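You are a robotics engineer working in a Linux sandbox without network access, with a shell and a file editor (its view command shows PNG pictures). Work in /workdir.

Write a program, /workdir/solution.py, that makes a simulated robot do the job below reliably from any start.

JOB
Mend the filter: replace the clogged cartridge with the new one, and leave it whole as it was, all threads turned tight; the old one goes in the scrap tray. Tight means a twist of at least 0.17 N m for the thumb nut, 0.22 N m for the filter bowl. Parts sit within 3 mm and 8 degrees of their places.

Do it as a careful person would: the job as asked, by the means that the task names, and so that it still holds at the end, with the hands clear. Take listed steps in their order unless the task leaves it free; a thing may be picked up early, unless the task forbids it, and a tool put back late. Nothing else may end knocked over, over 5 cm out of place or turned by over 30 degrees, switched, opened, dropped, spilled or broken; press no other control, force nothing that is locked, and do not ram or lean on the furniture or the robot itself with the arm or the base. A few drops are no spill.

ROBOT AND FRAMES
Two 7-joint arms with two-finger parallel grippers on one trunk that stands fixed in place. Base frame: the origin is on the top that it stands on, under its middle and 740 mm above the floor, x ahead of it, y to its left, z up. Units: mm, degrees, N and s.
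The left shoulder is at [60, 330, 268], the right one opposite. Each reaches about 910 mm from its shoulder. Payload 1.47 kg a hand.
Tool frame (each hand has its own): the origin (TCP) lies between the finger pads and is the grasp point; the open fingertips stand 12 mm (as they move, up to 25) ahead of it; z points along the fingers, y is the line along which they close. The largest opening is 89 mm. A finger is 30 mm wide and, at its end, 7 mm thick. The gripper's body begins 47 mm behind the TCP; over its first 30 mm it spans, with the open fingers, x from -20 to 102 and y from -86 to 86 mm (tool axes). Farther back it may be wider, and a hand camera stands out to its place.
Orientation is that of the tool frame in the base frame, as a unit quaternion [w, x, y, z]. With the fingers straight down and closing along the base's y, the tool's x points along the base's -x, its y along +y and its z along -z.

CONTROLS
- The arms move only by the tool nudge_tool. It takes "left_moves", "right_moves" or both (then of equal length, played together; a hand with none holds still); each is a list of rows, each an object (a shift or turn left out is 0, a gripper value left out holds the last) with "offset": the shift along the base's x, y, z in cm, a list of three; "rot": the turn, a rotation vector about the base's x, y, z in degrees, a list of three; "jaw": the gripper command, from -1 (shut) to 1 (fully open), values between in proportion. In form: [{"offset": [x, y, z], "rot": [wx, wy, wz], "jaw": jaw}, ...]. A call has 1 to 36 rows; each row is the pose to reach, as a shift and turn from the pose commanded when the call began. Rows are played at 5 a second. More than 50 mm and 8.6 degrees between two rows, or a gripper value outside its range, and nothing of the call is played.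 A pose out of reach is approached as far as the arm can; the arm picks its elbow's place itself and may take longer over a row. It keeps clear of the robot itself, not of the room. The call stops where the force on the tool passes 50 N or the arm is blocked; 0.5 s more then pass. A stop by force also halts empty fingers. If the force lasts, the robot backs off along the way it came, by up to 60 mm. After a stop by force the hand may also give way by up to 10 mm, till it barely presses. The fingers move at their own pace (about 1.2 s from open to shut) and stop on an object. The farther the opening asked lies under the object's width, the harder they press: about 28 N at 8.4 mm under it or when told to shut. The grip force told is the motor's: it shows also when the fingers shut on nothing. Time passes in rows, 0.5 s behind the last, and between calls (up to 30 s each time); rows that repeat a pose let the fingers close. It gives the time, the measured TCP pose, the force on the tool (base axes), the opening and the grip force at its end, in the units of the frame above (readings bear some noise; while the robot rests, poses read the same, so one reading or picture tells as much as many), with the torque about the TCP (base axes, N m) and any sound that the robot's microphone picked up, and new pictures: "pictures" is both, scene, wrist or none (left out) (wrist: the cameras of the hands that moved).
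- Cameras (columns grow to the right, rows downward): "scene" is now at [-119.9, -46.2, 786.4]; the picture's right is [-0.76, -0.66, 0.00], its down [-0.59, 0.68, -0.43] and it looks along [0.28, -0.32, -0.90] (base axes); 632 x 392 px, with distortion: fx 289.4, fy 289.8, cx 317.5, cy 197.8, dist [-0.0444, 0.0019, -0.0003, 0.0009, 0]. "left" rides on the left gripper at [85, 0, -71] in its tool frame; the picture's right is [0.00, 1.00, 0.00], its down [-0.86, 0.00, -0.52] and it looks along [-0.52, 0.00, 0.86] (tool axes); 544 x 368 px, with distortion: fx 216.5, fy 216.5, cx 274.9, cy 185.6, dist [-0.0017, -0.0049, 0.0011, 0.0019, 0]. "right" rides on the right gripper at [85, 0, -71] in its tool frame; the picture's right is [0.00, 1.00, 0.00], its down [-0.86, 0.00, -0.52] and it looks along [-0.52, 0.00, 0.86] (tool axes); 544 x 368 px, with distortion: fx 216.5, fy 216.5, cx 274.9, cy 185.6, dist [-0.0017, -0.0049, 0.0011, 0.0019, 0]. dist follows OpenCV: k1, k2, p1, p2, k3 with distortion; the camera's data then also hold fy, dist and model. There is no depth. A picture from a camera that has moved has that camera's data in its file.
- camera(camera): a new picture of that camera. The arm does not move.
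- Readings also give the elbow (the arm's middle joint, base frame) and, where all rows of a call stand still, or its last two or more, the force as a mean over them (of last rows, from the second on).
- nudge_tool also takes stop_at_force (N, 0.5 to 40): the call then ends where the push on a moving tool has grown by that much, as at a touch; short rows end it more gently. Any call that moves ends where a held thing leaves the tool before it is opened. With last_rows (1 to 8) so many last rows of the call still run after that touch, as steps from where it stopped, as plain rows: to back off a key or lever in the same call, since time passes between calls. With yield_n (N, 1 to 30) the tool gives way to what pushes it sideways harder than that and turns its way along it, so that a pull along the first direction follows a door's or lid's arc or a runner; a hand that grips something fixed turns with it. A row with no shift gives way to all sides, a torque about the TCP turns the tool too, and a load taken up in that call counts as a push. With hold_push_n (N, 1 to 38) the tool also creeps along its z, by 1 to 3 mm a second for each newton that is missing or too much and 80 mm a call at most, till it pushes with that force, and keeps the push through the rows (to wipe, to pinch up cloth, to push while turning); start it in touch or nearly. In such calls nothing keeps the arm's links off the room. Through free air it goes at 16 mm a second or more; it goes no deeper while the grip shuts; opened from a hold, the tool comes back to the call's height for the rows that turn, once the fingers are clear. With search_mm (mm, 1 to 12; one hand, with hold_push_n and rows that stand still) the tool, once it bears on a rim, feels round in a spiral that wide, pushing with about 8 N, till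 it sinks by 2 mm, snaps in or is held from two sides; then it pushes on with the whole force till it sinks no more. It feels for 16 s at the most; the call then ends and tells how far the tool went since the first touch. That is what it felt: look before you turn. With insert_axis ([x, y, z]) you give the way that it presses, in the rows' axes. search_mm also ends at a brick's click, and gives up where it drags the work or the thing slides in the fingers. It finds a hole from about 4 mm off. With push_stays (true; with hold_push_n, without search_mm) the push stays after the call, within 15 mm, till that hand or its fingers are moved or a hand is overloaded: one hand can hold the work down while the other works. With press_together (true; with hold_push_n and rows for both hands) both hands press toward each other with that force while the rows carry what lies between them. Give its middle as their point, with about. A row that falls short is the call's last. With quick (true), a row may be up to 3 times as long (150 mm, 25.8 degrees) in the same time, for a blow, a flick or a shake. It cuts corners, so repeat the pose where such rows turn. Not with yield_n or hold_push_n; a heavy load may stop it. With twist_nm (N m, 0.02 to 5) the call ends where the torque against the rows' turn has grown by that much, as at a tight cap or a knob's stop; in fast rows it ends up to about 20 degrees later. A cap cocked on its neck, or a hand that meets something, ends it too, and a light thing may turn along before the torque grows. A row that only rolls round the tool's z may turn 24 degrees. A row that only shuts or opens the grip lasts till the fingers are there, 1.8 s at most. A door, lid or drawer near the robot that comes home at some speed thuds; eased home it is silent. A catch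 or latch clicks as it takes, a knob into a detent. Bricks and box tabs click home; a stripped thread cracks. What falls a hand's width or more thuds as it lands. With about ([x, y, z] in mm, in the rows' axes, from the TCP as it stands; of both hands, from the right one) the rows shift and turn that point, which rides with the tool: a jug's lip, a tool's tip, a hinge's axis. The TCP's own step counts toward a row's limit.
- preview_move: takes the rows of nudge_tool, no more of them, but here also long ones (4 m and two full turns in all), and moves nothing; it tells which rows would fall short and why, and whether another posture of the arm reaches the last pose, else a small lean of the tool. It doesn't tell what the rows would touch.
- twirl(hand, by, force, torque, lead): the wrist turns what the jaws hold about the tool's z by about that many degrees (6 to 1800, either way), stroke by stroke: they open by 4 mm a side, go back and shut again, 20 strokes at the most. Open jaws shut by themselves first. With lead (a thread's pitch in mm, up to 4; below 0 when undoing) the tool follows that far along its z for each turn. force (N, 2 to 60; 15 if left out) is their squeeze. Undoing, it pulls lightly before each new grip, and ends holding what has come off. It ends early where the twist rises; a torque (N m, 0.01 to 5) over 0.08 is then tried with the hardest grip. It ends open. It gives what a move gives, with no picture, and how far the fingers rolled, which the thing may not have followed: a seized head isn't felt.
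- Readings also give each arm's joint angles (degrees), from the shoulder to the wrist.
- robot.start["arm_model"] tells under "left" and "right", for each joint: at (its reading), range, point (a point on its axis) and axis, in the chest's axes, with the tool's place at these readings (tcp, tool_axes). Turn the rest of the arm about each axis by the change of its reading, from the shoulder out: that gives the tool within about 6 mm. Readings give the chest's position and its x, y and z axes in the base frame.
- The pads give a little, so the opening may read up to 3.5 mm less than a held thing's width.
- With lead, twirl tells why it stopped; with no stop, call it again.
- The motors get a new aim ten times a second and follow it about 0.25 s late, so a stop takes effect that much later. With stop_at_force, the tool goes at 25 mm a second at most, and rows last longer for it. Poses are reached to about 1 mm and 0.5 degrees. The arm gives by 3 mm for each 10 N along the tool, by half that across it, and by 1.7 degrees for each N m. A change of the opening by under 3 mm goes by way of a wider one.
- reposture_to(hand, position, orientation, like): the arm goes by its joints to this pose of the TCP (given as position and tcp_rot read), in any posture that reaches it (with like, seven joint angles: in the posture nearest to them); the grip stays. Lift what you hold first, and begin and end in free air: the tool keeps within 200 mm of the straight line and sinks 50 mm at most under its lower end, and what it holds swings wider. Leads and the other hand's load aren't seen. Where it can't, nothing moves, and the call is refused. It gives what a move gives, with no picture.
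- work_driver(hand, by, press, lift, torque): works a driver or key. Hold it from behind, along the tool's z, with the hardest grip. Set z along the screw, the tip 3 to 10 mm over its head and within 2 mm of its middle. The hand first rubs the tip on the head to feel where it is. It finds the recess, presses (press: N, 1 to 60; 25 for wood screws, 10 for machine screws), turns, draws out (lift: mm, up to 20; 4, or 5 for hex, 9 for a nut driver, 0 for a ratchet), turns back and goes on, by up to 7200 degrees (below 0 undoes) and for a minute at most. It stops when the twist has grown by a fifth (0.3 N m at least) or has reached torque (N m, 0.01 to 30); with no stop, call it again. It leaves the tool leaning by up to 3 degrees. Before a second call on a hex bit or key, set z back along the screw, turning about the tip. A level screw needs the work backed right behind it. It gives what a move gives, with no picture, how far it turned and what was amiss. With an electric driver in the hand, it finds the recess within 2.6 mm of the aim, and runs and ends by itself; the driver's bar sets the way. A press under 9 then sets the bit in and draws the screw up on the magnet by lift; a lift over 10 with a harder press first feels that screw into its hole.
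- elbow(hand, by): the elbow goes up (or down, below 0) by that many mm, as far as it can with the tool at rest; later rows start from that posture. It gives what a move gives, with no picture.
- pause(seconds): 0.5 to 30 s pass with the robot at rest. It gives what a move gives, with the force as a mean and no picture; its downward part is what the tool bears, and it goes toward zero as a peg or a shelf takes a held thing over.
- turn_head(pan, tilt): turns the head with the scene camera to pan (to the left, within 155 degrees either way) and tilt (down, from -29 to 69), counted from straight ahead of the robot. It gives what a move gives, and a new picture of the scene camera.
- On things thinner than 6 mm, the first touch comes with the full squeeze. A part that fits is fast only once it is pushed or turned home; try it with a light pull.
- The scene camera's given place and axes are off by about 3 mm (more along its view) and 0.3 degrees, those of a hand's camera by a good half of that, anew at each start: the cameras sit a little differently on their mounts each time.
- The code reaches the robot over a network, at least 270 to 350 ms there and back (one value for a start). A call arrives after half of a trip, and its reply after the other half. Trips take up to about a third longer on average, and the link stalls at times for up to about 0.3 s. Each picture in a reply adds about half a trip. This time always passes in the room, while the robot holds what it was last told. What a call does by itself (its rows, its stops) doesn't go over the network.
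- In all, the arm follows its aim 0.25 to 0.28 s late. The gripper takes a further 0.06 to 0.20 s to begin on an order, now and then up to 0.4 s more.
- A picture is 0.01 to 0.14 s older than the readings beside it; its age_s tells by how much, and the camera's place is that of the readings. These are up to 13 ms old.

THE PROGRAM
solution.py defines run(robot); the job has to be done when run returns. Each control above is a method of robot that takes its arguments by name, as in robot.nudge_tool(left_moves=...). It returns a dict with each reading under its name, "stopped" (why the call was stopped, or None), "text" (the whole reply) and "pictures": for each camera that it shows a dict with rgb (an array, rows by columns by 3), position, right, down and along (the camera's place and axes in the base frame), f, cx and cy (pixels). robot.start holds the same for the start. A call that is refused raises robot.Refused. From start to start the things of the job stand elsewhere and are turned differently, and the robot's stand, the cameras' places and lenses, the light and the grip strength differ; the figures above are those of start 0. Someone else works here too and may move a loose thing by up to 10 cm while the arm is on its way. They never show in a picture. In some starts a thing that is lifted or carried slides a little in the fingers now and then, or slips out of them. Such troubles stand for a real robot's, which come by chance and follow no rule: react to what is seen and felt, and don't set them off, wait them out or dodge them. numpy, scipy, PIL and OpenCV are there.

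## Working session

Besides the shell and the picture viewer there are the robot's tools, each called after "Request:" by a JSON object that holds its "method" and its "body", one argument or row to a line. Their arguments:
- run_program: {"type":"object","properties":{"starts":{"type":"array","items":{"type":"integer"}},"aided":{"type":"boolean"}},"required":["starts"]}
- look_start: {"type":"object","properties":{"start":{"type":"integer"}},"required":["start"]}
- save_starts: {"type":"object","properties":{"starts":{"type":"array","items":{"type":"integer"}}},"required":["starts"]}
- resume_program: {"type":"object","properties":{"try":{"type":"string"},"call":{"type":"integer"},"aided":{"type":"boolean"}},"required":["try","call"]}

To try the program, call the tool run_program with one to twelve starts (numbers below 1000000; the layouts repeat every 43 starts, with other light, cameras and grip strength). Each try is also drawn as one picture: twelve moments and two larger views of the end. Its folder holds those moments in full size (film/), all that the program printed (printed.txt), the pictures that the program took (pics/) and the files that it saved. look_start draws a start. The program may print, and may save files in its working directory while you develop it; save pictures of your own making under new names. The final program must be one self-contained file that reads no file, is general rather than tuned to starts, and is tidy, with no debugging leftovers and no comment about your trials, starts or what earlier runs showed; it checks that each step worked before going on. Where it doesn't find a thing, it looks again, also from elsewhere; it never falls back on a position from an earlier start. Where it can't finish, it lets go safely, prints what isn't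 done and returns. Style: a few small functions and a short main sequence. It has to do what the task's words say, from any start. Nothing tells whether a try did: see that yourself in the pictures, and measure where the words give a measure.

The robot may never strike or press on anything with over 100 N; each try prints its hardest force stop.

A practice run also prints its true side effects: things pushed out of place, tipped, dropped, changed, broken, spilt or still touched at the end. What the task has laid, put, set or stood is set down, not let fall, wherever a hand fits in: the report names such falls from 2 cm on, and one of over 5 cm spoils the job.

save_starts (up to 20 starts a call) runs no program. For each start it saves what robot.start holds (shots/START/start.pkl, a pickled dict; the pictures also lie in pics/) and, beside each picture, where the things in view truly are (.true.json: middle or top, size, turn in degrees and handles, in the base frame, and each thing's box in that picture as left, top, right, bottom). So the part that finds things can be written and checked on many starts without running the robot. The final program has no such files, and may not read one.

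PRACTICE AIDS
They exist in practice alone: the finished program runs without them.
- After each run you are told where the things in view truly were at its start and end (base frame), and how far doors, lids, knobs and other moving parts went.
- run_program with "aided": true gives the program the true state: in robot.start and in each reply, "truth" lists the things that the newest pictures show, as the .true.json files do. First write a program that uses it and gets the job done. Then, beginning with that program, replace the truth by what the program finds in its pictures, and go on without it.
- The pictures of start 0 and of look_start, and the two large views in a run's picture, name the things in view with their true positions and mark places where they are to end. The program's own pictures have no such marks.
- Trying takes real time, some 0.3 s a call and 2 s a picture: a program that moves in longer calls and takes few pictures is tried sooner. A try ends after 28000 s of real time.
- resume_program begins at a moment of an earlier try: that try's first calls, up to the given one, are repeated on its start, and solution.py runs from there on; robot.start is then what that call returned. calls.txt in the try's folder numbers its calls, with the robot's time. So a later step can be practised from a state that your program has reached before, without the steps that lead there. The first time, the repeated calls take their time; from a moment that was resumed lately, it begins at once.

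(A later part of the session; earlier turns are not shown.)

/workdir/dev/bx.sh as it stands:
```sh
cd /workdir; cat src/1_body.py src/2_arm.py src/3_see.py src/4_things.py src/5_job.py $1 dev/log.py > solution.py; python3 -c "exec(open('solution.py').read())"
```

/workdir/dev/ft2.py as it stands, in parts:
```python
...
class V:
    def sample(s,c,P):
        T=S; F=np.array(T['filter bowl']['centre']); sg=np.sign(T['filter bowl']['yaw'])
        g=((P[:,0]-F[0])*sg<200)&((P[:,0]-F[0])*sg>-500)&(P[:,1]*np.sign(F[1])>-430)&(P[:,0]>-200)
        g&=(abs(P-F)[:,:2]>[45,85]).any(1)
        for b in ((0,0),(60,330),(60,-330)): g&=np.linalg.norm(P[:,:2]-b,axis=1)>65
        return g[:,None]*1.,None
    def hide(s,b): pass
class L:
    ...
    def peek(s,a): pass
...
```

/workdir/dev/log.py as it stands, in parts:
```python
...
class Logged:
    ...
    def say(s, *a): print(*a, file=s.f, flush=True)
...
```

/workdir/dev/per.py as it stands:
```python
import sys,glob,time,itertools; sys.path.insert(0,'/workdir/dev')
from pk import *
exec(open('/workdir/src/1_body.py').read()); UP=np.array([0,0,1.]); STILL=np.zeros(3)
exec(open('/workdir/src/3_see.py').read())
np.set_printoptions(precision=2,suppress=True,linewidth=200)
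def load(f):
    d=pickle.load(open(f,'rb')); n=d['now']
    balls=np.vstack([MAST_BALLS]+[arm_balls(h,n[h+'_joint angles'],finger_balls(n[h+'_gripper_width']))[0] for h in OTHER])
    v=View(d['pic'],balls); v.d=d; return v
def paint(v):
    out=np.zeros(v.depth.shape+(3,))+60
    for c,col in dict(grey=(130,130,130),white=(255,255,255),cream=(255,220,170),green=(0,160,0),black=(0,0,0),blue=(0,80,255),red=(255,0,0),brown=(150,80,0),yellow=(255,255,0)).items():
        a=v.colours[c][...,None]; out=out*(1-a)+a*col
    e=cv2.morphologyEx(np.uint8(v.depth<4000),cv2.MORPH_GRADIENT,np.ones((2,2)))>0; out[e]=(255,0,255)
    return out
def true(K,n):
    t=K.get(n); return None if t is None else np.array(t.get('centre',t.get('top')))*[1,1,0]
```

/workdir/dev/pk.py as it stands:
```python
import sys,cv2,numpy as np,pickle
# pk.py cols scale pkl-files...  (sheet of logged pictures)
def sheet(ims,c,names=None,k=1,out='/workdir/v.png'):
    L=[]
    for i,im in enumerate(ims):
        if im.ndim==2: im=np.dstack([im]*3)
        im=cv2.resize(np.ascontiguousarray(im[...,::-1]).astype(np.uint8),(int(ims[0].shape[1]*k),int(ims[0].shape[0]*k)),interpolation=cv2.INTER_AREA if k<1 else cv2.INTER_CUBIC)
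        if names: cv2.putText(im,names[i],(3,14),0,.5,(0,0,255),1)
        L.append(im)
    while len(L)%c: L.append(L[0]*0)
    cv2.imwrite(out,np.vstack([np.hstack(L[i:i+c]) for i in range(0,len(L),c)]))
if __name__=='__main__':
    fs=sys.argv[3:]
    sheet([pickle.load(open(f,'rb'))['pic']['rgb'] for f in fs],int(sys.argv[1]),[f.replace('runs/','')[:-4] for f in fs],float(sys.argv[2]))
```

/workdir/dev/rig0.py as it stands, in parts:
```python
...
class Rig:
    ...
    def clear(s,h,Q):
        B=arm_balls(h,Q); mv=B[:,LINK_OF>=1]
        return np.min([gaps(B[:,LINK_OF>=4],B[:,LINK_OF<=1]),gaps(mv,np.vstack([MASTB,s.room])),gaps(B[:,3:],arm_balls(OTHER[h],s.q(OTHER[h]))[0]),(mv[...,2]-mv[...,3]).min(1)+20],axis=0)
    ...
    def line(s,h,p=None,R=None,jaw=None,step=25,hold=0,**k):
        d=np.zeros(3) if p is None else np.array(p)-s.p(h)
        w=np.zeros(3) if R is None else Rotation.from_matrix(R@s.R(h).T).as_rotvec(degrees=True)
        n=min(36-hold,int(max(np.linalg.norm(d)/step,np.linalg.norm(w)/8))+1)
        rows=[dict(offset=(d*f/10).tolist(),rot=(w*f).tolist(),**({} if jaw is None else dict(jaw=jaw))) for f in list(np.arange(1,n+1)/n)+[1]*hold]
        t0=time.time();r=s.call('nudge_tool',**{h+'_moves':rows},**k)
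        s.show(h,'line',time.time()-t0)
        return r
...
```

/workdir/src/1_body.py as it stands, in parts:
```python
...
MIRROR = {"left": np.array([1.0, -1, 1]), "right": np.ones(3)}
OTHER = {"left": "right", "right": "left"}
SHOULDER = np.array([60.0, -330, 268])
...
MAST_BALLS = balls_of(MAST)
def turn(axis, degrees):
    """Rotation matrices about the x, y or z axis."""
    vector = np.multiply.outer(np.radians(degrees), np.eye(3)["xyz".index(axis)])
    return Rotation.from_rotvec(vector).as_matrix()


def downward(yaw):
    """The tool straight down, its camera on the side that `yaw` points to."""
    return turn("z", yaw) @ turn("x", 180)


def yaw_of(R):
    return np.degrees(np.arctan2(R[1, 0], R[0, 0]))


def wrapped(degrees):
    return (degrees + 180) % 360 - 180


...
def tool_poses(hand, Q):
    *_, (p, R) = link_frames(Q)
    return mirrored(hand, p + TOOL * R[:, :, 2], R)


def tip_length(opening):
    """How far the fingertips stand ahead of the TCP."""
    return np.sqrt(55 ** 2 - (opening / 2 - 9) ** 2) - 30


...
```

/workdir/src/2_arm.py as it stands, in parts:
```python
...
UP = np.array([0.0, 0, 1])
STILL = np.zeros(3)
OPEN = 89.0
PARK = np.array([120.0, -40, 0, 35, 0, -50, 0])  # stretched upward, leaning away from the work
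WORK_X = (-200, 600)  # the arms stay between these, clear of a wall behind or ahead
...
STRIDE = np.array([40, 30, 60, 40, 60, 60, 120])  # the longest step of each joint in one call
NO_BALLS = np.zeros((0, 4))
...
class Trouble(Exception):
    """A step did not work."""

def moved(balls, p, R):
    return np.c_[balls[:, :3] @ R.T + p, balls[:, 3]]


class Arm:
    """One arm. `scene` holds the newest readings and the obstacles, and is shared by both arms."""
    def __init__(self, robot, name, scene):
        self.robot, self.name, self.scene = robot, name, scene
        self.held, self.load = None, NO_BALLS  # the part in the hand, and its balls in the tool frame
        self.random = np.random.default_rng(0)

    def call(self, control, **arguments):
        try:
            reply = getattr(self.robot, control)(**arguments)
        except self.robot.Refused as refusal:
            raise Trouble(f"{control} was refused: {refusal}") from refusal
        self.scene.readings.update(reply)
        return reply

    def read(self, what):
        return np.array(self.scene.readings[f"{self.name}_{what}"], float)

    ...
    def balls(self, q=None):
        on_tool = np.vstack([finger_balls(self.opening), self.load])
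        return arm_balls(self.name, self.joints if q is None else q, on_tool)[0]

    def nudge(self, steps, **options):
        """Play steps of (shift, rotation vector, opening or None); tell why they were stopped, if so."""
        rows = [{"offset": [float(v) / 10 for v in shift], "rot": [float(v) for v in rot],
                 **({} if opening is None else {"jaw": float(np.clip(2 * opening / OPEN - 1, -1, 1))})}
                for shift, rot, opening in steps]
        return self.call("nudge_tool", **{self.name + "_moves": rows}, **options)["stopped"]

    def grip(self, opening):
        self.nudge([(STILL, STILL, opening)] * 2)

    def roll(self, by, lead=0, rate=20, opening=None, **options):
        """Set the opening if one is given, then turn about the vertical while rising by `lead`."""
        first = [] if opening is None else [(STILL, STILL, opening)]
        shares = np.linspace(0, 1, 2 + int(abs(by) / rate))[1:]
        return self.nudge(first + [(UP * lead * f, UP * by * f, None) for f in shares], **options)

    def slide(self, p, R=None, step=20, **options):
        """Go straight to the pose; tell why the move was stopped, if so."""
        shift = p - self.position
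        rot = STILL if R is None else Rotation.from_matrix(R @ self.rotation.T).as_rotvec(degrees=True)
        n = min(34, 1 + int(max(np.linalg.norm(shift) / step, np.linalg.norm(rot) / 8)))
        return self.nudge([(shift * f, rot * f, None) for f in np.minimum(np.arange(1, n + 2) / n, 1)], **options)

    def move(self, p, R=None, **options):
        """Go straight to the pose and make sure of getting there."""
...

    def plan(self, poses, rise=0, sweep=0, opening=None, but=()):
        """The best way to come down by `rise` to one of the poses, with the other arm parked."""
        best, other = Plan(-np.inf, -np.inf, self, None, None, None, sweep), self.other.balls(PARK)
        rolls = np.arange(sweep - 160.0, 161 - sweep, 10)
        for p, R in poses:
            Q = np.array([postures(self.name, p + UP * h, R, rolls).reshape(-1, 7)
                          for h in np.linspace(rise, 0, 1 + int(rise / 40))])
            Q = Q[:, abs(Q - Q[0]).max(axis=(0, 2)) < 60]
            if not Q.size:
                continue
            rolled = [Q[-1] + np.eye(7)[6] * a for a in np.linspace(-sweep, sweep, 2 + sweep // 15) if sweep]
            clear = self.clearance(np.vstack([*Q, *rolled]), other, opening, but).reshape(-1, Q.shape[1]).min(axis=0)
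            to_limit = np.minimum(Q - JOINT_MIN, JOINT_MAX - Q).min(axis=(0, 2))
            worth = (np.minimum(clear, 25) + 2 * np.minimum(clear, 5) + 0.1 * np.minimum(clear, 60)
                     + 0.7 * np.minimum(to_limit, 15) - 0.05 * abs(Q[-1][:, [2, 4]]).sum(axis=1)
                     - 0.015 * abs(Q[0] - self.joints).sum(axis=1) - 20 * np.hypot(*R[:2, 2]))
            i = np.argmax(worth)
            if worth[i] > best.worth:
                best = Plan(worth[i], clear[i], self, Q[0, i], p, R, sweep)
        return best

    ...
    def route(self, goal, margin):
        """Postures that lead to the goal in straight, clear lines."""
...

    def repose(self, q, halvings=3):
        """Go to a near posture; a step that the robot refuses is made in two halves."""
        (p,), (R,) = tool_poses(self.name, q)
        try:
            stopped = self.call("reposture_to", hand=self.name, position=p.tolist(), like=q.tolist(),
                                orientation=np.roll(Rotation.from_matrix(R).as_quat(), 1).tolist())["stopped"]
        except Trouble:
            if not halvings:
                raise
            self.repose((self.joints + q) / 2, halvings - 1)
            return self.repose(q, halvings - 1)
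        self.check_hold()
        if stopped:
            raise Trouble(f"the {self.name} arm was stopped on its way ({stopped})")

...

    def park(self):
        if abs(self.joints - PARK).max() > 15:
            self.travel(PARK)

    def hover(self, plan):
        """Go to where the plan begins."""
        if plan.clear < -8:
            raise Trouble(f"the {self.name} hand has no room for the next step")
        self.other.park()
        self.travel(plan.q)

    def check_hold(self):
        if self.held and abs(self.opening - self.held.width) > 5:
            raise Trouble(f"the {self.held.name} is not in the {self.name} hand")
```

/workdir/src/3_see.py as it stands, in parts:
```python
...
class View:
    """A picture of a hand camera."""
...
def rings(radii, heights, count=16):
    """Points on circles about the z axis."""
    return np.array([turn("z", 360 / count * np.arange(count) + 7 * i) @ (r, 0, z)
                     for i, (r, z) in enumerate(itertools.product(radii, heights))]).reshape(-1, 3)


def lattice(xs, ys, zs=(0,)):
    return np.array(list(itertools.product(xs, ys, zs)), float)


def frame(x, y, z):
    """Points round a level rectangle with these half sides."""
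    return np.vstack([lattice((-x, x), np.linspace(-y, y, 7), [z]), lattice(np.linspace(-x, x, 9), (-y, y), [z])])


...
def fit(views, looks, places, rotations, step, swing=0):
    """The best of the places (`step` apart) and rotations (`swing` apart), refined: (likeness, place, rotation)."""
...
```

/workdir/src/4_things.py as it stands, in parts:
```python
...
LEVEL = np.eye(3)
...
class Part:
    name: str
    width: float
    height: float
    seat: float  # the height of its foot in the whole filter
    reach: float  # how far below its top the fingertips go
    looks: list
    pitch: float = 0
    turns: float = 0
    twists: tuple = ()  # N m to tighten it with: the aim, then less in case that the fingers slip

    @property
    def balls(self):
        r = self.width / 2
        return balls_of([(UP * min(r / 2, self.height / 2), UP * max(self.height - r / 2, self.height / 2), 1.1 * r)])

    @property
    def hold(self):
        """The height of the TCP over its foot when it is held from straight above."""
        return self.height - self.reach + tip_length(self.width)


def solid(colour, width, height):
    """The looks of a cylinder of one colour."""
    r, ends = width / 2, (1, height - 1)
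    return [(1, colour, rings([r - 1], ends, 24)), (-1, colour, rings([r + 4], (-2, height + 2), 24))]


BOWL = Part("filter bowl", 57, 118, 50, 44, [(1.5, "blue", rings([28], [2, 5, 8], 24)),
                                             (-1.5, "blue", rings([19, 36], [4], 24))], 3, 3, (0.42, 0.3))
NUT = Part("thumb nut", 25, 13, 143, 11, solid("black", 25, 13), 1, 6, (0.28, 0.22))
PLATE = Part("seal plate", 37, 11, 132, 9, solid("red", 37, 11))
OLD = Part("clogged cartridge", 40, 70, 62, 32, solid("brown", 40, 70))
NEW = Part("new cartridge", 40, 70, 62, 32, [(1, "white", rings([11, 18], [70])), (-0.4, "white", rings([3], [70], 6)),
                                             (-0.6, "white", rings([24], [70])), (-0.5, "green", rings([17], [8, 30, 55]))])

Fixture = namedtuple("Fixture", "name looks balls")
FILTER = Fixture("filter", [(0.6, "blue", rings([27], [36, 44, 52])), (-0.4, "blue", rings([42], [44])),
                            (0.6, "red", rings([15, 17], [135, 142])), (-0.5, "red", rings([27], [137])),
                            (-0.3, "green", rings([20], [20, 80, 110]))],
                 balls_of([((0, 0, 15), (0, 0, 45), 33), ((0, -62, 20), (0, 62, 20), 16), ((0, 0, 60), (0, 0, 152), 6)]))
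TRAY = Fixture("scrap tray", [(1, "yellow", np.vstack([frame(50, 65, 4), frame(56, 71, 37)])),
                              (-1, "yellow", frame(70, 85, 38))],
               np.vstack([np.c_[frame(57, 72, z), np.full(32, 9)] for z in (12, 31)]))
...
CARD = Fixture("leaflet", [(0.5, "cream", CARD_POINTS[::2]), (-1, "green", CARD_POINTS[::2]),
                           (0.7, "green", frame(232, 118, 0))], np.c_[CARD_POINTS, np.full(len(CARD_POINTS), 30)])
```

```bash
cd /workdir; cat > /tmp/a.py <<'E'
exec(open('/workdir/dev/per.py').read())
ims=[];names=[]
def crop(f,name,size=44):
    v=load(f); t=v.d['known'].get(name)
    if not t: return
    c=np.array(t['centre'],float); a=v.matrix@(c-v.origin)
    if a[2]<=0 or a[2]>330 or c[2]>60: return
    u,w=a[:2]/a[2]; r=int(size*216/a[2])
    if u<r or w<r or u>544-r or w>300-r: return
    return cv2.resize(v.d['pic']['rgb'][int(w)-r:int(w)+r,int(u)-r:int(u)+r],(200,200),interpolation=cv2.INTER_CUBIC),t['tilt'],a[2]
for name in ('seal plate','thumb nut'):
  n={}
  for s in ('019_start2','019_start27','019_start9','016_start3','016_start1','016_start5'):
    for f in sorted(glob.glob(f'runs/{s}/p*.pkl')):
        r=crop(f,name,30)
        if r and r[2]<260 and n.get((s,r[1]),0)<(3 if r[1] else 1):
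            n[(s,r[1])]=n.get((s,r[1]),0)+1; ims.append(np.clip(r[0]*1.4,0,255)); names.append(f'{s[4:]} t{r[1]} d{r[2]:.0f}')
sheet(ims,8,names,1)
E
python3 /tmp/a.py
```

```text
(no output)
```

View /workdir/v.png

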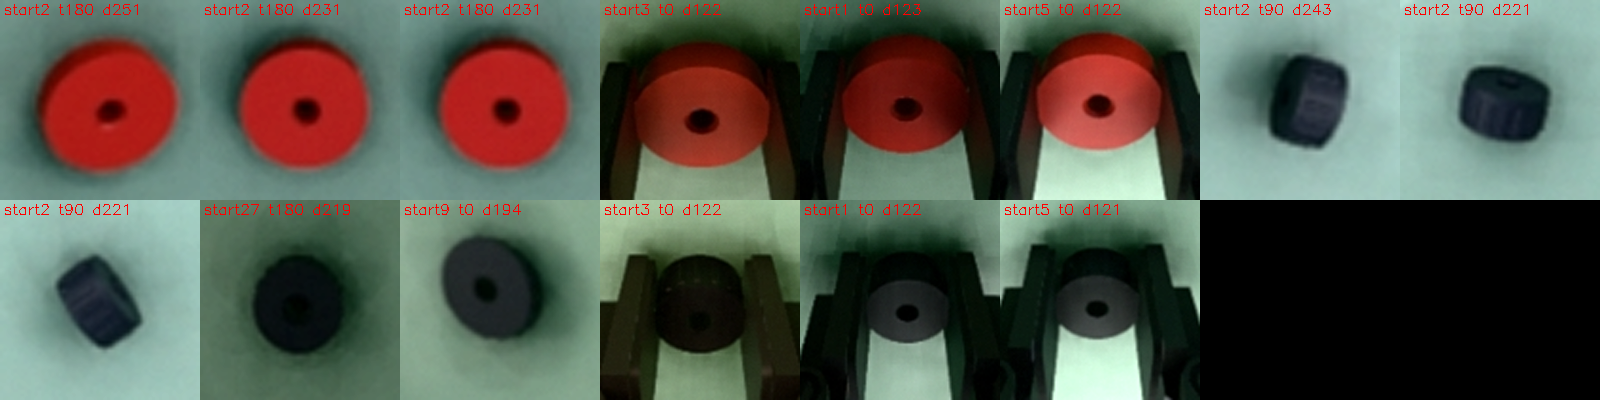

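```bash
cd /workdir; python3 - <<'E'
s=open('src/2_arm.py').read()
a=s.index('    def repose(self'); b=s.index('    def park(self)')
s=s[:a]+'''    def repose(self, q, halvings=2):
        """Go to a near posture. A step that the robot refuses is made in halves, and at last in a straight line."""
        (p,), (R,) = tool_poses(self.name, q)
        try:
            stopped = self.call("reposture_to", hand=self.name, position=p.tolist(), like=q.tolist(),
                                orientation=np.roll(Rotation.from_matrix(R).as_quat(), 1).tolist())["stopped"]
        except Trouble:
            if halvings:
                self.repose((self.joints + q) / 2, halvings - 1)
                return self.repose(q, halvings - 1)
            stopped = self.slide(p, R)
        self.check_hold()
        if stopped or abs(q - self.joints).max() > 30:
            raise Trouble(f"the {self.name} arm did not get on its way ({stopped or 'too near itself'})")

    def travel(self, goal):
        """Go to a posture through free air; a part is carried slowly."""
        path = next(filter(None, (self.route(goal, margin) for margin in (35, 20, 10))), None)
        if not path:
            raise Trouble(f"the {self.name} arm finds no clear way")
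        stride = STRIDE / 2 if self.held else STRIDE
        for q in path:
            for stage in np.linspace(self.joints, q, 2 + int((abs(q - self.joints) / stride).max()))[1:]:
                if self.held and abs(stage[5]) > 25:
                    (p,), (R,) = tool_poses(self.name, stage)
                    self.slide(p, R, step=10)
                    self.check_hold()
                if abs(stage - self.joints).max() > 4:
                    self.repose(stage)

'''+s[b:]
s=s.replace('''    def plan(self, poses, rise=0, sweep=0, opening=None, but=()):
        """The best way to come down by `rise` to one of the poses, with the other arm parked."""
''','''    def plan(self, poses, rise=0, sweep=0, opening=None, but=(), forearm=None):
        """The best way to come down by `rise` to one of the poses, with the other arm parked.

        The forearm is not turned over from the given angle, nor while a part is held, if that can be helped."""
        if forearm is None:
            forearm = self.joints[4] if self.held else 0
''')
s=s.replace('''            worth = (np.minimum(clear, 25) + 2 * np.minimum(clear, 5) + 0.1 * np.minimum(clear, 60)
                     + 0.7 * np.minimum(to_limit, 15) - 0.05 * abs(Q[-1][:, [2, 4]]).sum(axis=1)
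                     - 0.015 * abs(Q[0] - self.joints).sum(axis=1) - 20 * np.hypot(*R[:2, 2]))
''','''            turned = abs(Q[-1][:, 4] - forearm)
            worth = (np.minimum(clear, 25) + 2 * np.minimum(clear, 5) + 0.1 * np.minimum(clear, 60)
                     + 0.7 * np.minimum(to_limit, 15) - 0.05 * (abs(Q[-1][:, 2]) + turned) - 0.3 * (turned - 70).clip(0)
                     - 0.015 * abs(Q[0] - self.joints).sum(axis=1) - 20 * np.hypot(*R[:2, 2]))
''')
s=s.replace('''        self.held, self.load = None, NO_BALLS  # the part in the hand, and its balls in the tool frame
''','''        self.held, self.load = None, NO_BALLS  # the part in the hand, and its balls in the tool frame
        self.tilt = 0  # the angle from that part's axis to the tool's
''')
s=s.replace('''    def check_hold(self):
        if self.held and abs(self.opening - self.held.width) > 5:
''','''    def grips(self, part):
        return abs(self.opening - part.width) < 4

    def check_hold(self):
        if self.held and not self.grips(self.held):
''')
s=s.replace('''def moved(balls''','''def best_of(plans):
    return max(plans, key=lambda plan: plan.worth)


def moved(balls''')
open('src/2_arm.py','w').write(s)
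E
cat > src/5_job.py <<'E'


# ---------------------------------------------------------------- knowing where things are
RISE = 135  # the hand and what it holds travel this high, over everything that is loose
TABLE = lattice(np.arange(-350, 651, 10), np.arange(-750, 751, 10))
LYING = turn("z", np.arange(0, 360, 30)) @ turn("y", 90)
LOOKOUTS = [[(360, -400, 0), (360, -130, 0)], [(220, -60, 90), (200, -560, -90), (-100, -180, 180)]]  # x, y, yaw


class Scene:
    """The newest readings, both arms, and the pose of each thing that is on the table or in the filter."""

    def __init__(self, robot):
        self.readings = dict(robot.start)
        self.arms = {hand: Arm(robot, hand, self) for hand in OTHER}
        self.things, self.obstacles, self.lost = {}, {}, {}
        self.floor = 285  # nothing on the table is higher
        self.free = None  # for each point of TABLE, how far the table is bare around it
        self.worker = None  # the arm that works on the filter

    axis = property(lambda self: self.place(FILTER))

    def place(self, thing):
        return self.things[thing.name][0]

    def put(self, thing, place, R=LEVEL):
        self.things[thing.name] = place, R
        self.obstacles[thing.name] = moved(thing.balls, place, R)

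    def put_in_filter(self, part):
        self.put(part, self.axis + UP * part.seat)

    def in_filter(self, part):
        return part.name in self.things and self.place(part)[2] > 40

    def forget(self, thing):
        self.things.pop(thing.name, None)
        self.obstacles.pop(thing.name, None)

    def lose(self, thing, arm):
        """Note that the thing has to be looked for, first of all near this hand."""
        self.forget(thing)
        self.lost[thing.name] = thing, arm, arm.position * [1, 1, 0]

    def view(self, arm):
        picture = arm.call("camera", camera=arm.name)["pictures"][arm.name]
        fixed = [self.obstacles[name] for name in (FILTER.name, CARD.name) if name in self.obstacles]
        return View(picture, np.vstack([MAST_BALLS, arm.balls(), arm.other.balls(), *fixed]))


def look_around(scene, first=()):
    """Take pictures from ever more stands (arm, position, yaws); after each round give all pictures so far."""
    rounds = [[(arm, np.array([x, y, 450]) * MIRROR[hand], [yaw * MIRROR[hand][1]])
               for hand, arm in scene.arms.items() for x, y, yaw in stands] for stands in LOOKOUTS]
    views = []
    for stands in [first] + rounds:
        for arm, p, yaws in stands:
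            plan = arm.plan([(p, downward(yaw)) for yaw in yaws], opening=OPEN)
            if plan.clear > 10:
                arm.grip(OPEN)
                arm.hover(plan)
                views.append(scene.view(arm))
        if views:
            yield views


def table_points(scene):
    bare = TABLE[scene.free > 30]
    return TABLE[((TABLE >= bare.min(axis=0) - 40) & (TABLE <= bare.max(axis=0) + 40)).all(axis=1)]


def map_table(scene, views):
    """Note where the table is bare, and where the leaflet stands."""
    green = np.max([view.sample("green", TABLE)[0] for view in views], axis=0).reshape(101, 151) > 0.7
    green = cv2.morphologyEx(np.uint8(green), cv2.MORPH_OPEN, np.ones((3, 3)))
    scene.free = 10 * cv2.distanceTransform(np.pad(green, 1), cv2.DIST_L2, 5)[1:-1, 1:-1].ravel()
    points = table_points(scene)
    score, place, R = fit(views, CARD.looks, points[(points % 30 == 0).all(axis=1)],
                          turn("z", np.r_[45:136:15, 225:316:15]), 30, 15)
    score, place, R = LOG.seen(CARD, score, place, R)
    if score > CARD.likeness:
        scene.put(CARD, place, R)
        for view in views:
            view.hide(scene.obstacles[CARD.name])


def fit_lying(views, part, middles, rotations, step):
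    """Like `fit`, for a part that lies with its middle over one of these places."""
    looks = [(weight, colour, points - UP * part.height / 2) for weight, colour, points in part.looks]
    score, middle, R = fit(views, looks, middles * [1, 1, 0] + UP * part.width / 2, rotations, step, 30)
    return score, middle - R[:, 2] * part.height / 2, R


def find(scene, views, thing, may_lie=False):
    """Note where on the table the pictures show the thing; tell whether they do."""
    points = table_points(scene)
    fits = [fit(views, thing.looks, points, [LEVEL], 10)]
    if may_lie:
        fits.append(fit_lying(views, thing, points, LYING, 10))
    score, place, R = LOG.seen(thing, *max(fits, key=lambda found: found[0]), [f[0] for f in fits])
    if score > thing.likeness:
        scene.put(thing, place, R)
    return score > thing.likeness


def search(scene, thing, arm, near):
    """Look for a lost thing, first from three sides close by."""
    first = [(arm, near + UP * 260, range(yaw, yaw + 120, 30)) for yaw in (0, 120, 240)]
    if not any(find(scene, views, thing, isinstance(thing, Part)) for views in look_around(scene, first)):
        raise Trouble(f"the {thing.name} is nowhere to be seen")
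    del scene.lost[thing.name]


def look_at(scene, arm, thing):
    """Note where the thing is now; tell how far that is from where it was believed to be."""
    before, R = scene.things[thing.name]
    views, around = [scene.view(arm)], 5 * lattice(range(-24, 25), range(-24, 25))
    if R[2, 2] > 0.5:
        score, place, R = fit(views, thing.looks, before + around, [R], 5)
    else:
        score, place, R = fit_lying(views, thing, before + R[:, 2] * thing.height / 2 + around, [R], 5)
    score, place, R = LOG.seen(thing, score, place, R)
    if score < thing.likeness:
        scene.lose(thing, arm)
        raise Trouble(f"the {thing.name} is not where it was")
    scene.put(thing, place, R)
    return np.linalg.norm(place - before)


# ---------------------------------------------------------------- picking and setting down
def grasps(part, place, R=LEVEL, tilts=(0,)):
    """Tool poses that hold the part near its top, with the fingers closing on a level line."""
    tools = [R @ downward(yaw) @ turn("y", tilt) for yaw in range(0, 360, 20) for tilt in tilts]
    tips = place + R[:, 2] * (part.height - part.reach)
    return [(tips - tip_length(part.width) * tool[:, 2], tool) for tool in tools
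            if abs(tool[2, 1]) < 0.1 and tool[2, 2] < 0]


def grasp_plan(scene, arm, part, forearm):
    """A plan for this arm to take the part from straight above; else for either arm to take it aslant."""
    place, R = scene.things[part.name]
    if R[2, 2] > 0.5:
        for sweep in (45, 0):
            plan = arm.plan(grasps(part, place), RISE, sweep, part.width + 20, [part.name], forearm)
            if plan.clear > 6:
                return plan
        poses = grasps(part, place, R, (-40, -20, 0, 20, 40))
    else:
        tilts = (45, 55, 65, -45) if part.height > part.width else (45, 55, 65)
        poses = grasps(part, place, R, tilts)
        if part is not BOWL:  # the others are alike at both ends
            poses += grasps(part, place + R[:, 2] * part.height, R @ turn("y", 180), tilts)
    return best_of(each.plan(poses, RISE, 0, part.width + 20, [part.name]) for each in scene.arms.values())


def shut_on(scene, arm, part):
    arm.grip(0)
    if not arm.grips(part):
        scene.lose(part, arm)
        raise Trouble(f"the fingers missed the {part.name}")


def take_hold(scene, arm, part):
    """Note that the hand holds the part."""
    place, R = scene.things[part.name]
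    arm.held, arm.load = part, moved(moved(part.balls, place - arm.position, R), STILL, arm.rotation.T)
    across, _, along = R[:, 2] @ arm.rotation
    arm.tilt = np.degrees(np.arctan(-across / along))
    scene.forget(part)


def let_go(arm):
    arm.grip(arm.held.width + 16)
    arm.held, arm.load = None, NO_BALLS


def pick(scene, part, plan):
    """Lift the part if it is where it is believed to be; tell whether it was. Two crossed grips centre it."""
    arm, (believed, believed_R) = plan.arm, scene.things[part.name]
    arm.grip(part.width + 20)
    arm.hover(plan)
    if look_at(scene, arm, part) > 12:
        return False
    place, R = scene.things[part.name]
    p, R = place + R @ believed_R.T @ (plan.p - believed), R @ believed_R.T @ plan.R
    arm.move(p + UP * RISE, R)
    arm.move(p + UP * 8, R, step=5, stop_at_force=4)
    if arm.slide(p, R, step=2, stop_at_force=4):
        p = arm.position + UP * 2
        arm.move(p)
    if plan.sweep:
        arm.roll(-45)
        shut_on(scene, arm, part)
        arm.roll(90, opening=part.width + 14)
        arm.move(p, downward(arm.yaw))
    shut_on(scene, arm, part)
    take_hold(scene, arm, part)
    arm.move(p + UP * RISE, step=10)
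    LOG.peek(arm)
    return True


def free_spot(scene, arm, taker, forearm):
    """A plan to stand the held part on the table, away from its edges and from all else, where `taker` can get it."""
    part, spots, free = arm.held, TABLE[scene.free >= 40], scene.free[scene.free >= 40]
    tall = np.vstack([MAST_BALLS, *scene.obstacles.values(), *(each.balls(PARK)[:6] for each in scene.arms.values())])
    tall = tall[tall[:, 2] < 400]
    room = (np.linalg.norm(spots[:, None, :2] - tall[:, :2], axis=2) - tall[:, 3]).min(axis=1)
    merit = np.minimum(free, 80) + 2 * np.minimum(room, 110) - 0.1 * np.linalg.norm(spots - scene.axis, axis=1)
    for user in {arm, taker}:
        span = np.linalg.norm(spots - SHOULDER * MIRROR[user.name] * [1, 1, 0], axis=1)
        merit -= 2 * np.maximum(abs(span - 450) - 190, 0)
    merit[(room < part.width / 2 + 20) | (spots[:, 0] < WORK_X[0] + 60) | (spots[:, 0] > WORK_X[1] - 60)] = -np.inf
    best = (-np.inf, None, None)
    for _ in range(12):
        if best[0] > 20 or merit.max() == -np.inf:
            break
        spot = spots[merit.argmax()]
        plan = arm.plan(grasps(part, spot, tilts=[arm.tilt]), RISE, 0, part.width + 16)
        retake = taker.plan(grasps(part, spot), RISE, 45, part.width + 20, forearm=forearm)
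        best = max(best, (min(plan.worth + abs(arm.tilt) / 3, retake.worth), plan, spot), key=lambda entry: entry[0])
        merit[np.linalg.norm(spots - spot, axis=1) < 45] = -np.inf
    if best[1] is None:
        raise Trouble(f"there is no free spot for the {part.name}")
    LOG.say('spot', part.name, best[2], round(best[0]), round(best[1].clear), _)
    return best[1:]


def stand(scene, arm, p, R, place):
    """Bring the held part down from above till it stands, let go, rise and look at it."""
    part = arm.held
    arm.move(p + UP * RISE, R, step=10)
    arm.move(p + UP * 16, step=5, stop_at_force=5)
    if not arm.slide(p - UP * 12, step=0.9, stop_at_force=3):
        raise Trouble(f"the {part.name} met no ground")
    LOG.peek(arm)
    let_go(arm)
    scene.put(part, place)
    arm.move(p + UP * RISE)
    look_at(scene, arm, part)


def set_aside(scene, arm, taker, forearm=0):
    """Stand the held part on a spot of the table that a fresh picture shows to be bare."""
    for _ in range(4):
        plan, spot = free_spot(scene, arm, taker, forearm)
        around = np.linalg.norm(TABLE - spot, axis=1) < 50
        before, scene.free[around] = scene.free[around], 0
        arm.hover(plan)
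        green, seen = scene.view(arm).sample("green", spot[None], rings([8, 20, 32], [0]))
        LOG.say('bare', round(green.sum(), 1), seen.sum())
        if green.sum() >= 0.7 * seen.sum():
            break
    stand(scene, arm, plan.p, plan.R, spot)
    scene.free[around] = before


def fetch(scene, arm, part, forearm=0):
    """Get the part into this hand, upright and held from straight above; if need be by way of a better spot."""
    for attempt in range(6):
        if scene.in_filter(part):
            holder = scene.worker
            take_off(scene, part)
        else:
            plan = grasp_plan(scene, arm, part, forearm)
            LOG.say('fetch', part.name, plan.arm.name, round(plan.clear, 1), plan.sweep, plan.q)
            holder = plan.arm
            if not pick(scene, part, plan):
                continue
        if holder is arm and abs(arm.tilt) < 5 and (abs(arm.joints[4] - forearm) < 100 or attempt > 1):
            return
        set_aside(scene, holder, arm, forearm)
    raise Trouble(f"the {part.name} could not be picked up")


# ---------------------------------------------------------------- work on the filter
OVER_ROD = 175  # a part's foot clears the filter's rod at this height


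def filter_plan(scene, arm, part):
    """A plan to come down on the filter where the hand has the most room to turn the part."""
    but = [FILTER.name] + [each.name for each in (OLD, NEW, PLATE, NUT, BOWL) if scene.in_filter(each)]
    plans = [arm.plan(grasps(part, scene.axis + UP * part.seat), OVER_ROD - part.seat, sweep, part.width + 14, but)
             for sweep in ((75, 60, 45, 30) if part.pitch else (0,))]
    LOG.say('over', part.name, arm.name, [round(float(p.clear), 1) for p in plans])
    return max(plans, key=lambda plan: min(plan.clear, 2) + 0.1 * plan.sweep)


def over_filter(scene, part):
    plan = filter_plan(scene, scene.worker, part)
    scene.worker.hover(plan)
    return plan


def to_axis(scene, plan, z, side=0, **options):
    """Move the hand onto the filter's axis, rolled by `side` from the middle of its sweep, or as far as it goes."""
    arm, yaw = plan.arm, yaw_of(plan.R) + side
    if abs(wrapped(yaw - arm.yaw)) > 3:
        arm.roll(wrapped(yaw - arm.yaw))
    short = wrapped(yaw - arm.yaw)
    if abs(short) > 3:
        arm.roll(-10 * np.sign(short))
    arm.move(scene.axis + UP * z, downward(arm.yaw), **options)


def held_fast(arm):
    """Pull lightly: does a thread hold the part?"""
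    return bool(arm.slide(arm.position + UP * 9, step=2, stop_at_force=8))


def unscrew(scene, part, plan):
    """Undo the part in strokes till it comes up with the hand."""
    arm, stroke, turns = plan.arm, 2 * plan.sweep, 0
    for _ in range(int((part.turns + 3) * 360 / stroke)):
        to_axis(scene, plan, part.seat + part.hold + part.pitch * min(turns, part.turns), -plan.sweep)
        shut_on(scene, arm, part)
        before = arm.yaw
        by = wrapped(yaw_of(plan.R) + plan.sweep - before)
        stopped = arm.roll(by, part.pitch * by / 360 + 0.5)
        if stopped:
            raise Trouble(f"the {part.name} does not turn ({stopped})")
        turns += wrapped(arm.yaw - before) / 360
        if not held_fast(arm):
            return
        arm.roll(wrapped(before - arm.yaw), opening=part.width + 14)
    raise Trouble(f"the {part.name} does not come off")


def take_off(scene, part):
    """Take the part off the filter and lift it clear of the rod."""
    arm = scene.worker
    arm.grip(part.width + 14)
    plan = over_filter(scene, part)
    to_axis(scene, plan, OVER_ROD + part.hold)
    to_axis(scene, plan, part.seat + part.hold, step=5, stop_at_force=5)
    if part.pitch:
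        unscrew(scene, part, plan)
    else:
        shut_on(scene, arm, part)
    scene.put(part, arm.position - UP * part.hold)
    take_hold(scene, arm, part)
    arm.move(scene.axis + UP * (OVER_ROD + part.hold), step=5, stop_at_force=15)
    LOG.peek(arm)


def lower_onto(scene, part, plan):
    """Lower the held part onto its seat, or onto the start of its thread, feeling for the way where it bears early."""
    arm, z = plan.arm, part.seat + part.pitch * part.turns + part.hold
    to_axis(scene, plan, OVER_ROD + part.hold, plan.sweep, step=10)
    LOG.peek(arm)
    for _ in range(4):
        aim = arm.position * [1, 1, 0] + UP * z
        if arm.position[2] < z + 35 or not arm.slide(aim + UP * 18, step=4, stop_at_force=3):
            arm.slide(aim - UP * 8, step=1, stop_at_force=3)
        arm.check_hold()
        LOG.peek(arm)
        before = arm.position[2]
        if before > z + 1.5:
            arm.nudge([(STILL, STILL, None)] * 4, hold_push_n=8, search_mm=6)
            arm.check_hold()
            LOG.peek(arm)
        if arm.position[2] < z + 1.5 or before - 1 < arm.position[2] < z + 5:
            return
    raise Trouble(f"the {part.name} does not go onto the filter")


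def start_thread(scene, part, plan):
    """Turn the held part about the filter's axis under a light push; its thread must then hold it."""
    arm = plan.arm
    arm.roll(-2 * plan.sweep, rate=8, hold_push_n=4, twist_nm=0.15,
             about=((scene.axis - arm.position) * [1, 1, 0]).tolist())
    LOG.peek(arm)
    if not held_fast(arm):
        raise Trouble(f"the thread of the {part.name} did not take")


def tighten(scene, part, plan):
    """Screw the part down in strokes, then turn it slowly till the twist is there."""
    arm, stroke, turns = plan.arm, 2 * plan.sweep, part.turns

    def turned_up_to(twist, by, pitch, rate):
        arm.grip(part.width + 14)
        to_axis(scene, plan, part.seat + part.hold + part.pitch * max(turns, 0), plan.sweep)
        shut_on(scene, arm, part)
        return "torque" in (arm.roll(-by, -pitch * by / 360, rate, twist_nm=twist) or "")

    for _ in range(int((part.turns + 3) * 360 / stroke)):
        turns -= stroke / 360
        if turned_up_to(0.09, stroke, part.pitch, 18) and any(turned_up_to(twist, 60, 0, 2) for twist in part.twists):
            LOG.peek(arm)
            return arm.grip(part.width + 14)
    raise Trouble(f"the {part.name} does not get tight")


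def check_seat(scene, part, plan):
    """Feel with the fingertips, on both sides of the rod, whether the part's top is where it belongs."""
    arm, opening = plan.arm, 12
    z = part.seat + part.height + tip_length(opening)
    to_axis(scene, plan, OVER_ROD + 35, step=5, stop_at_force=8)
    arm.grip(opening)
    arm.slide(scene.axis + UP * (z - 8), step=1.5, stop_at_force=3)
    off = arm.position[2] - z
    LOG.say('top', part.name, round(off, 1))
    to_axis(scene, plan, OVER_ROD + 35)
    if abs(off) > 2.5:
        raise Trouble(f"the {part.name} sits {off:.0f} mm off its seat")


# ---------------------------------------------------------------- the steps of the job
def survey(scene, _):
    """Find the filter, the tray and the new cartridge, and choose the arm that has more room at the filter."""
    for views in look_around(scene):
        map_table(scene, views)
        if all([find(scene, views, thing) for thing in (FILTER, TRAY, NEW)]):
            break
    else:
        raise Trouble("the filter, the tray and the new cartridge are not all in sight")
    for part in (OLD, PLATE, NUT, BOWL):
        scene.put_in_filter(part)
    scene.floor = RISE
    scene.worker = best_of(filter_plan(scene, arm, NUT) for arm in scene.arms.values()).arm


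def feel_axis(scene, part):
    """Fingers that shut on the bowl draw the hand onto the filter's axis, along the line on which they close."""
    arm = scene.worker
    arm.grip(part.width + 24)
    plan = over_filter(scene, part)
    to_axis(scene, plan, 225, step=5, stop_at_force=5)
    look_at(scene, arm, FILTER)
    to_axis(scene, plan, 210)
    to_axis(scene, plan, part.seat + part.hold, step=5, stop_at_force=5)
    for side in (1, -1, 1, -1):
        to_axis(scene, plan, part.seat + part.hold, side * min(plan.sweep, 45))
        arm.grip(0)
        if not arm.grips(part):
            raise Trouble(f"the fingers do not find the {part.name}")
        across = arm.rotation[:, 1] * [1, 1, 0]
        scene.put(FILTER, scene.axis + across * ((arm.position - scene.axis) @ across))
        LOG.say('axis', scene.axis)
        arm.grip(part.width + 14)
    to_axis(scene, plan, OVER_ROD + part.hold)


def remove(scene, part):
    """Take the part off the filter and stand it on the table."""
    if scene.in_filter(part):
        take_off(scene, part)
        set_aside(scene, scene.worker, scene.worker)


def tray_plan(scene, arm, part):
    """A plan to stand the part in the tray, as near its middle as the hand has room."""
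    plans = [arm.plan(grasps(part, scene.place(TRAY) + shift), RISE, 0, part.width + 16, [TRAY.name, part.name])
             for shift in lattice((-18, 0, 18), (-32, 0, 32), [4])[::2]]
    return max(plans, key=lambda plan: plan.worth + 10 * (plan is plans[2]))


def scrap(scene, part):
    """Stand the part in the tray."""
    plan = max((tray_plan(scene, arm, part) for arm in scene.arms.values()),
               key=lambda plan: plan.worth + 15 * (plan.arm is scene.worker))
    if plan.q is None:
        raise Trouble("the tray is out of reach")
    arm = plan.arm
    fetch(scene, arm, part, plan.q[4])
    for _ in range(3):
        plan, believed = tray_plan(scene, arm, part), scene.place(TRAY)
        arm.hover(plan)
        if look_at(scene, arm, TRAY) < 15:
            p = plan.p + scene.place(TRAY) - believed
            return stand(scene, arm, p, plan.R, p - UP * part.hold)
    raise Trouble("the tray is not where it was")


def put_on(scene, part):
    """Put the part in its place in the filter, and turn it tight if it has a thread."""
    fetch(scene, scene.worker, part)
    plan = over_filter(scene, part)
    lower_onto(scene, part, plan)
    if part.pitch:
        start_thread(scene, part, plan)
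    let_go(scene.worker)
    scene.put_in_filter(part)
    if part.pitch:
        tighten(scene, part, plan)
    check_seat(scene, part, plan)
    LOG.peek(scene.worker)


def retreat(scene, arm):
    """Get the hand up into free air, empty. A part that has slipped out over the rod is felt for there first."""
    part, top = arm.held, arm.position * [1, 1, 0] + UP * (OVER_ROD + (arm.held.hold if arm.held else 30))
    on_axis = part and np.linalg.norm((top - scene.axis)[:2]) < 20
    if part and arm.grips(part):
        stuck = arm.position[2] < top[2] and arm.slide(top, step=5, stop_at_force=12)
        if arm.grips(part) and not (stuck and on_axis):
            return set_aside(scene, arm, scene.worker)
    if part:
        let_go(arm)
        if on_axis:
            scene.put_in_filter(part)
        else:
            scene.lose(part, arm)
    elif arm.read("grip_force") > 5:
        arm.grip(arm.opening + 14)
    if arm.position[2] < top[2]:
        arm.slide(top, step=5, stop_at_force=12)


def insist(scene, step, part):
    """Do a step; after a trouble free the hands, look for what is lost and try again. Tell whether it was done."""
    for attempt in range(6):
        try:
            if attempt:
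                for arm in scene.arms.values():
                    retreat(scene, arm)
                for lost in list(scene.lost.values()):
                    search(scene, *lost)
            step(scene, part)
            return True
        except Trouble as trouble:
            print(f"Trouble: {trouble}.")
            LOG.say('TROUBLE', trouble)
    return False


def withdraw(scene, _):
    """Leave both hands empty and well clear of the table."""
    for arm in scene.arms.values():
        retreat(scene, arm)
    for arm in sorted(scene.arms.values(), key=lambda arm: arm.position[2]):
        arm.park()


STEPS = [(survey, FILTER), (feel_axis, BOWL), (remove, BOWL), (remove, NUT), (remove, PLATE), (scrap, OLD),
         (put_on, NEW), (put_on, PLATE), (put_on, NUT), (put_on, BOWL)]


def run(robot):
    scene, undone = Scene(robot), []
    for step, thing in STEPS:
        blocked = any(name != OLD.name or scene.in_filter(OLD) for _, name in undone)
        if blocked or not insist(scene, step, thing):
            undone.append((step.__name__.replace("_", " "), thing.name))
            scene.lost.clear()
    insist(scene, withdraw, None)
    print("Not done: " + "; ".join(map(": ".join, undone)) if undone else "The filter is mended.")
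E
python3 - <<'E'
s=open('/workdir/src/4_things.py').read()
s=s.replace('''    looks: list
''','''    looks: list
    likeness: float  # pictures that agree less with its looks do not show it
''')
s=s.replace('''[4], 24))], 3, 3,''','''[4], 24))], 0.1, 3, 3,''').replace('solid("black", 25, 13), 1,','solid("black", 25, 13), 0.25, 1,').replace('solid("red", 37, 11))','solid("red", 37, 11), 0.25)').replace('solid("brown", 40, 70))','solid("brown", 40, 70), 0.2)').replace('''rings([17], [8, 30, 55]))])''','''rings([17], [8, 30, 55]))], 0.3)''')
s=s.replace('"name looks balls"','"name looks likeness balls"').replace('''rings([20], [20, 80, 110]))],''','''rings([20], [20, 80, 110]))], 0.42,''').replace('''frame(70, 85, 38))],''','''frame(70, 85, 38))], 0.45,''').replace('''frame(232, 118, 0))], ''','''frame(232, 118, 0))], 0.4, ''')
open('/workdir/src/4_things.py','w').write(s)
E
grep -n "heard\|new c(" runs/016_start*/log.txt | grep -v "camera.*overviews" | cut -c1-140 | awk -F: '{print $1}' | uniq -c | head -20; python3 - <<'E'
import glob,pickle,numpy as np
for r in sorted(glob.glob('/workdir/runs/01[69]_*')):
    last={}
    for f in sorted(glob.glob(r+'/p*.pkl')):
        d=pickle.load(open(f,'rb'))
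        for n in ('new cartridge','scrap tray','leaflet'):
            t=d['known'].get(n)
            if t:
                c=np.array(t.get('centre',t.get('top')))[:2]
                if n in last and np.linalg.norm(c-last[n])>6 and 'peek' not in d['where'] and 'drop' not in d['where']: print(f[14:],n,last[n],c,d['where'])
                last[n]=c
E
```

```text
      1 runs/016_start24/log.txt
      8 runs/016_start3/log.txt
```

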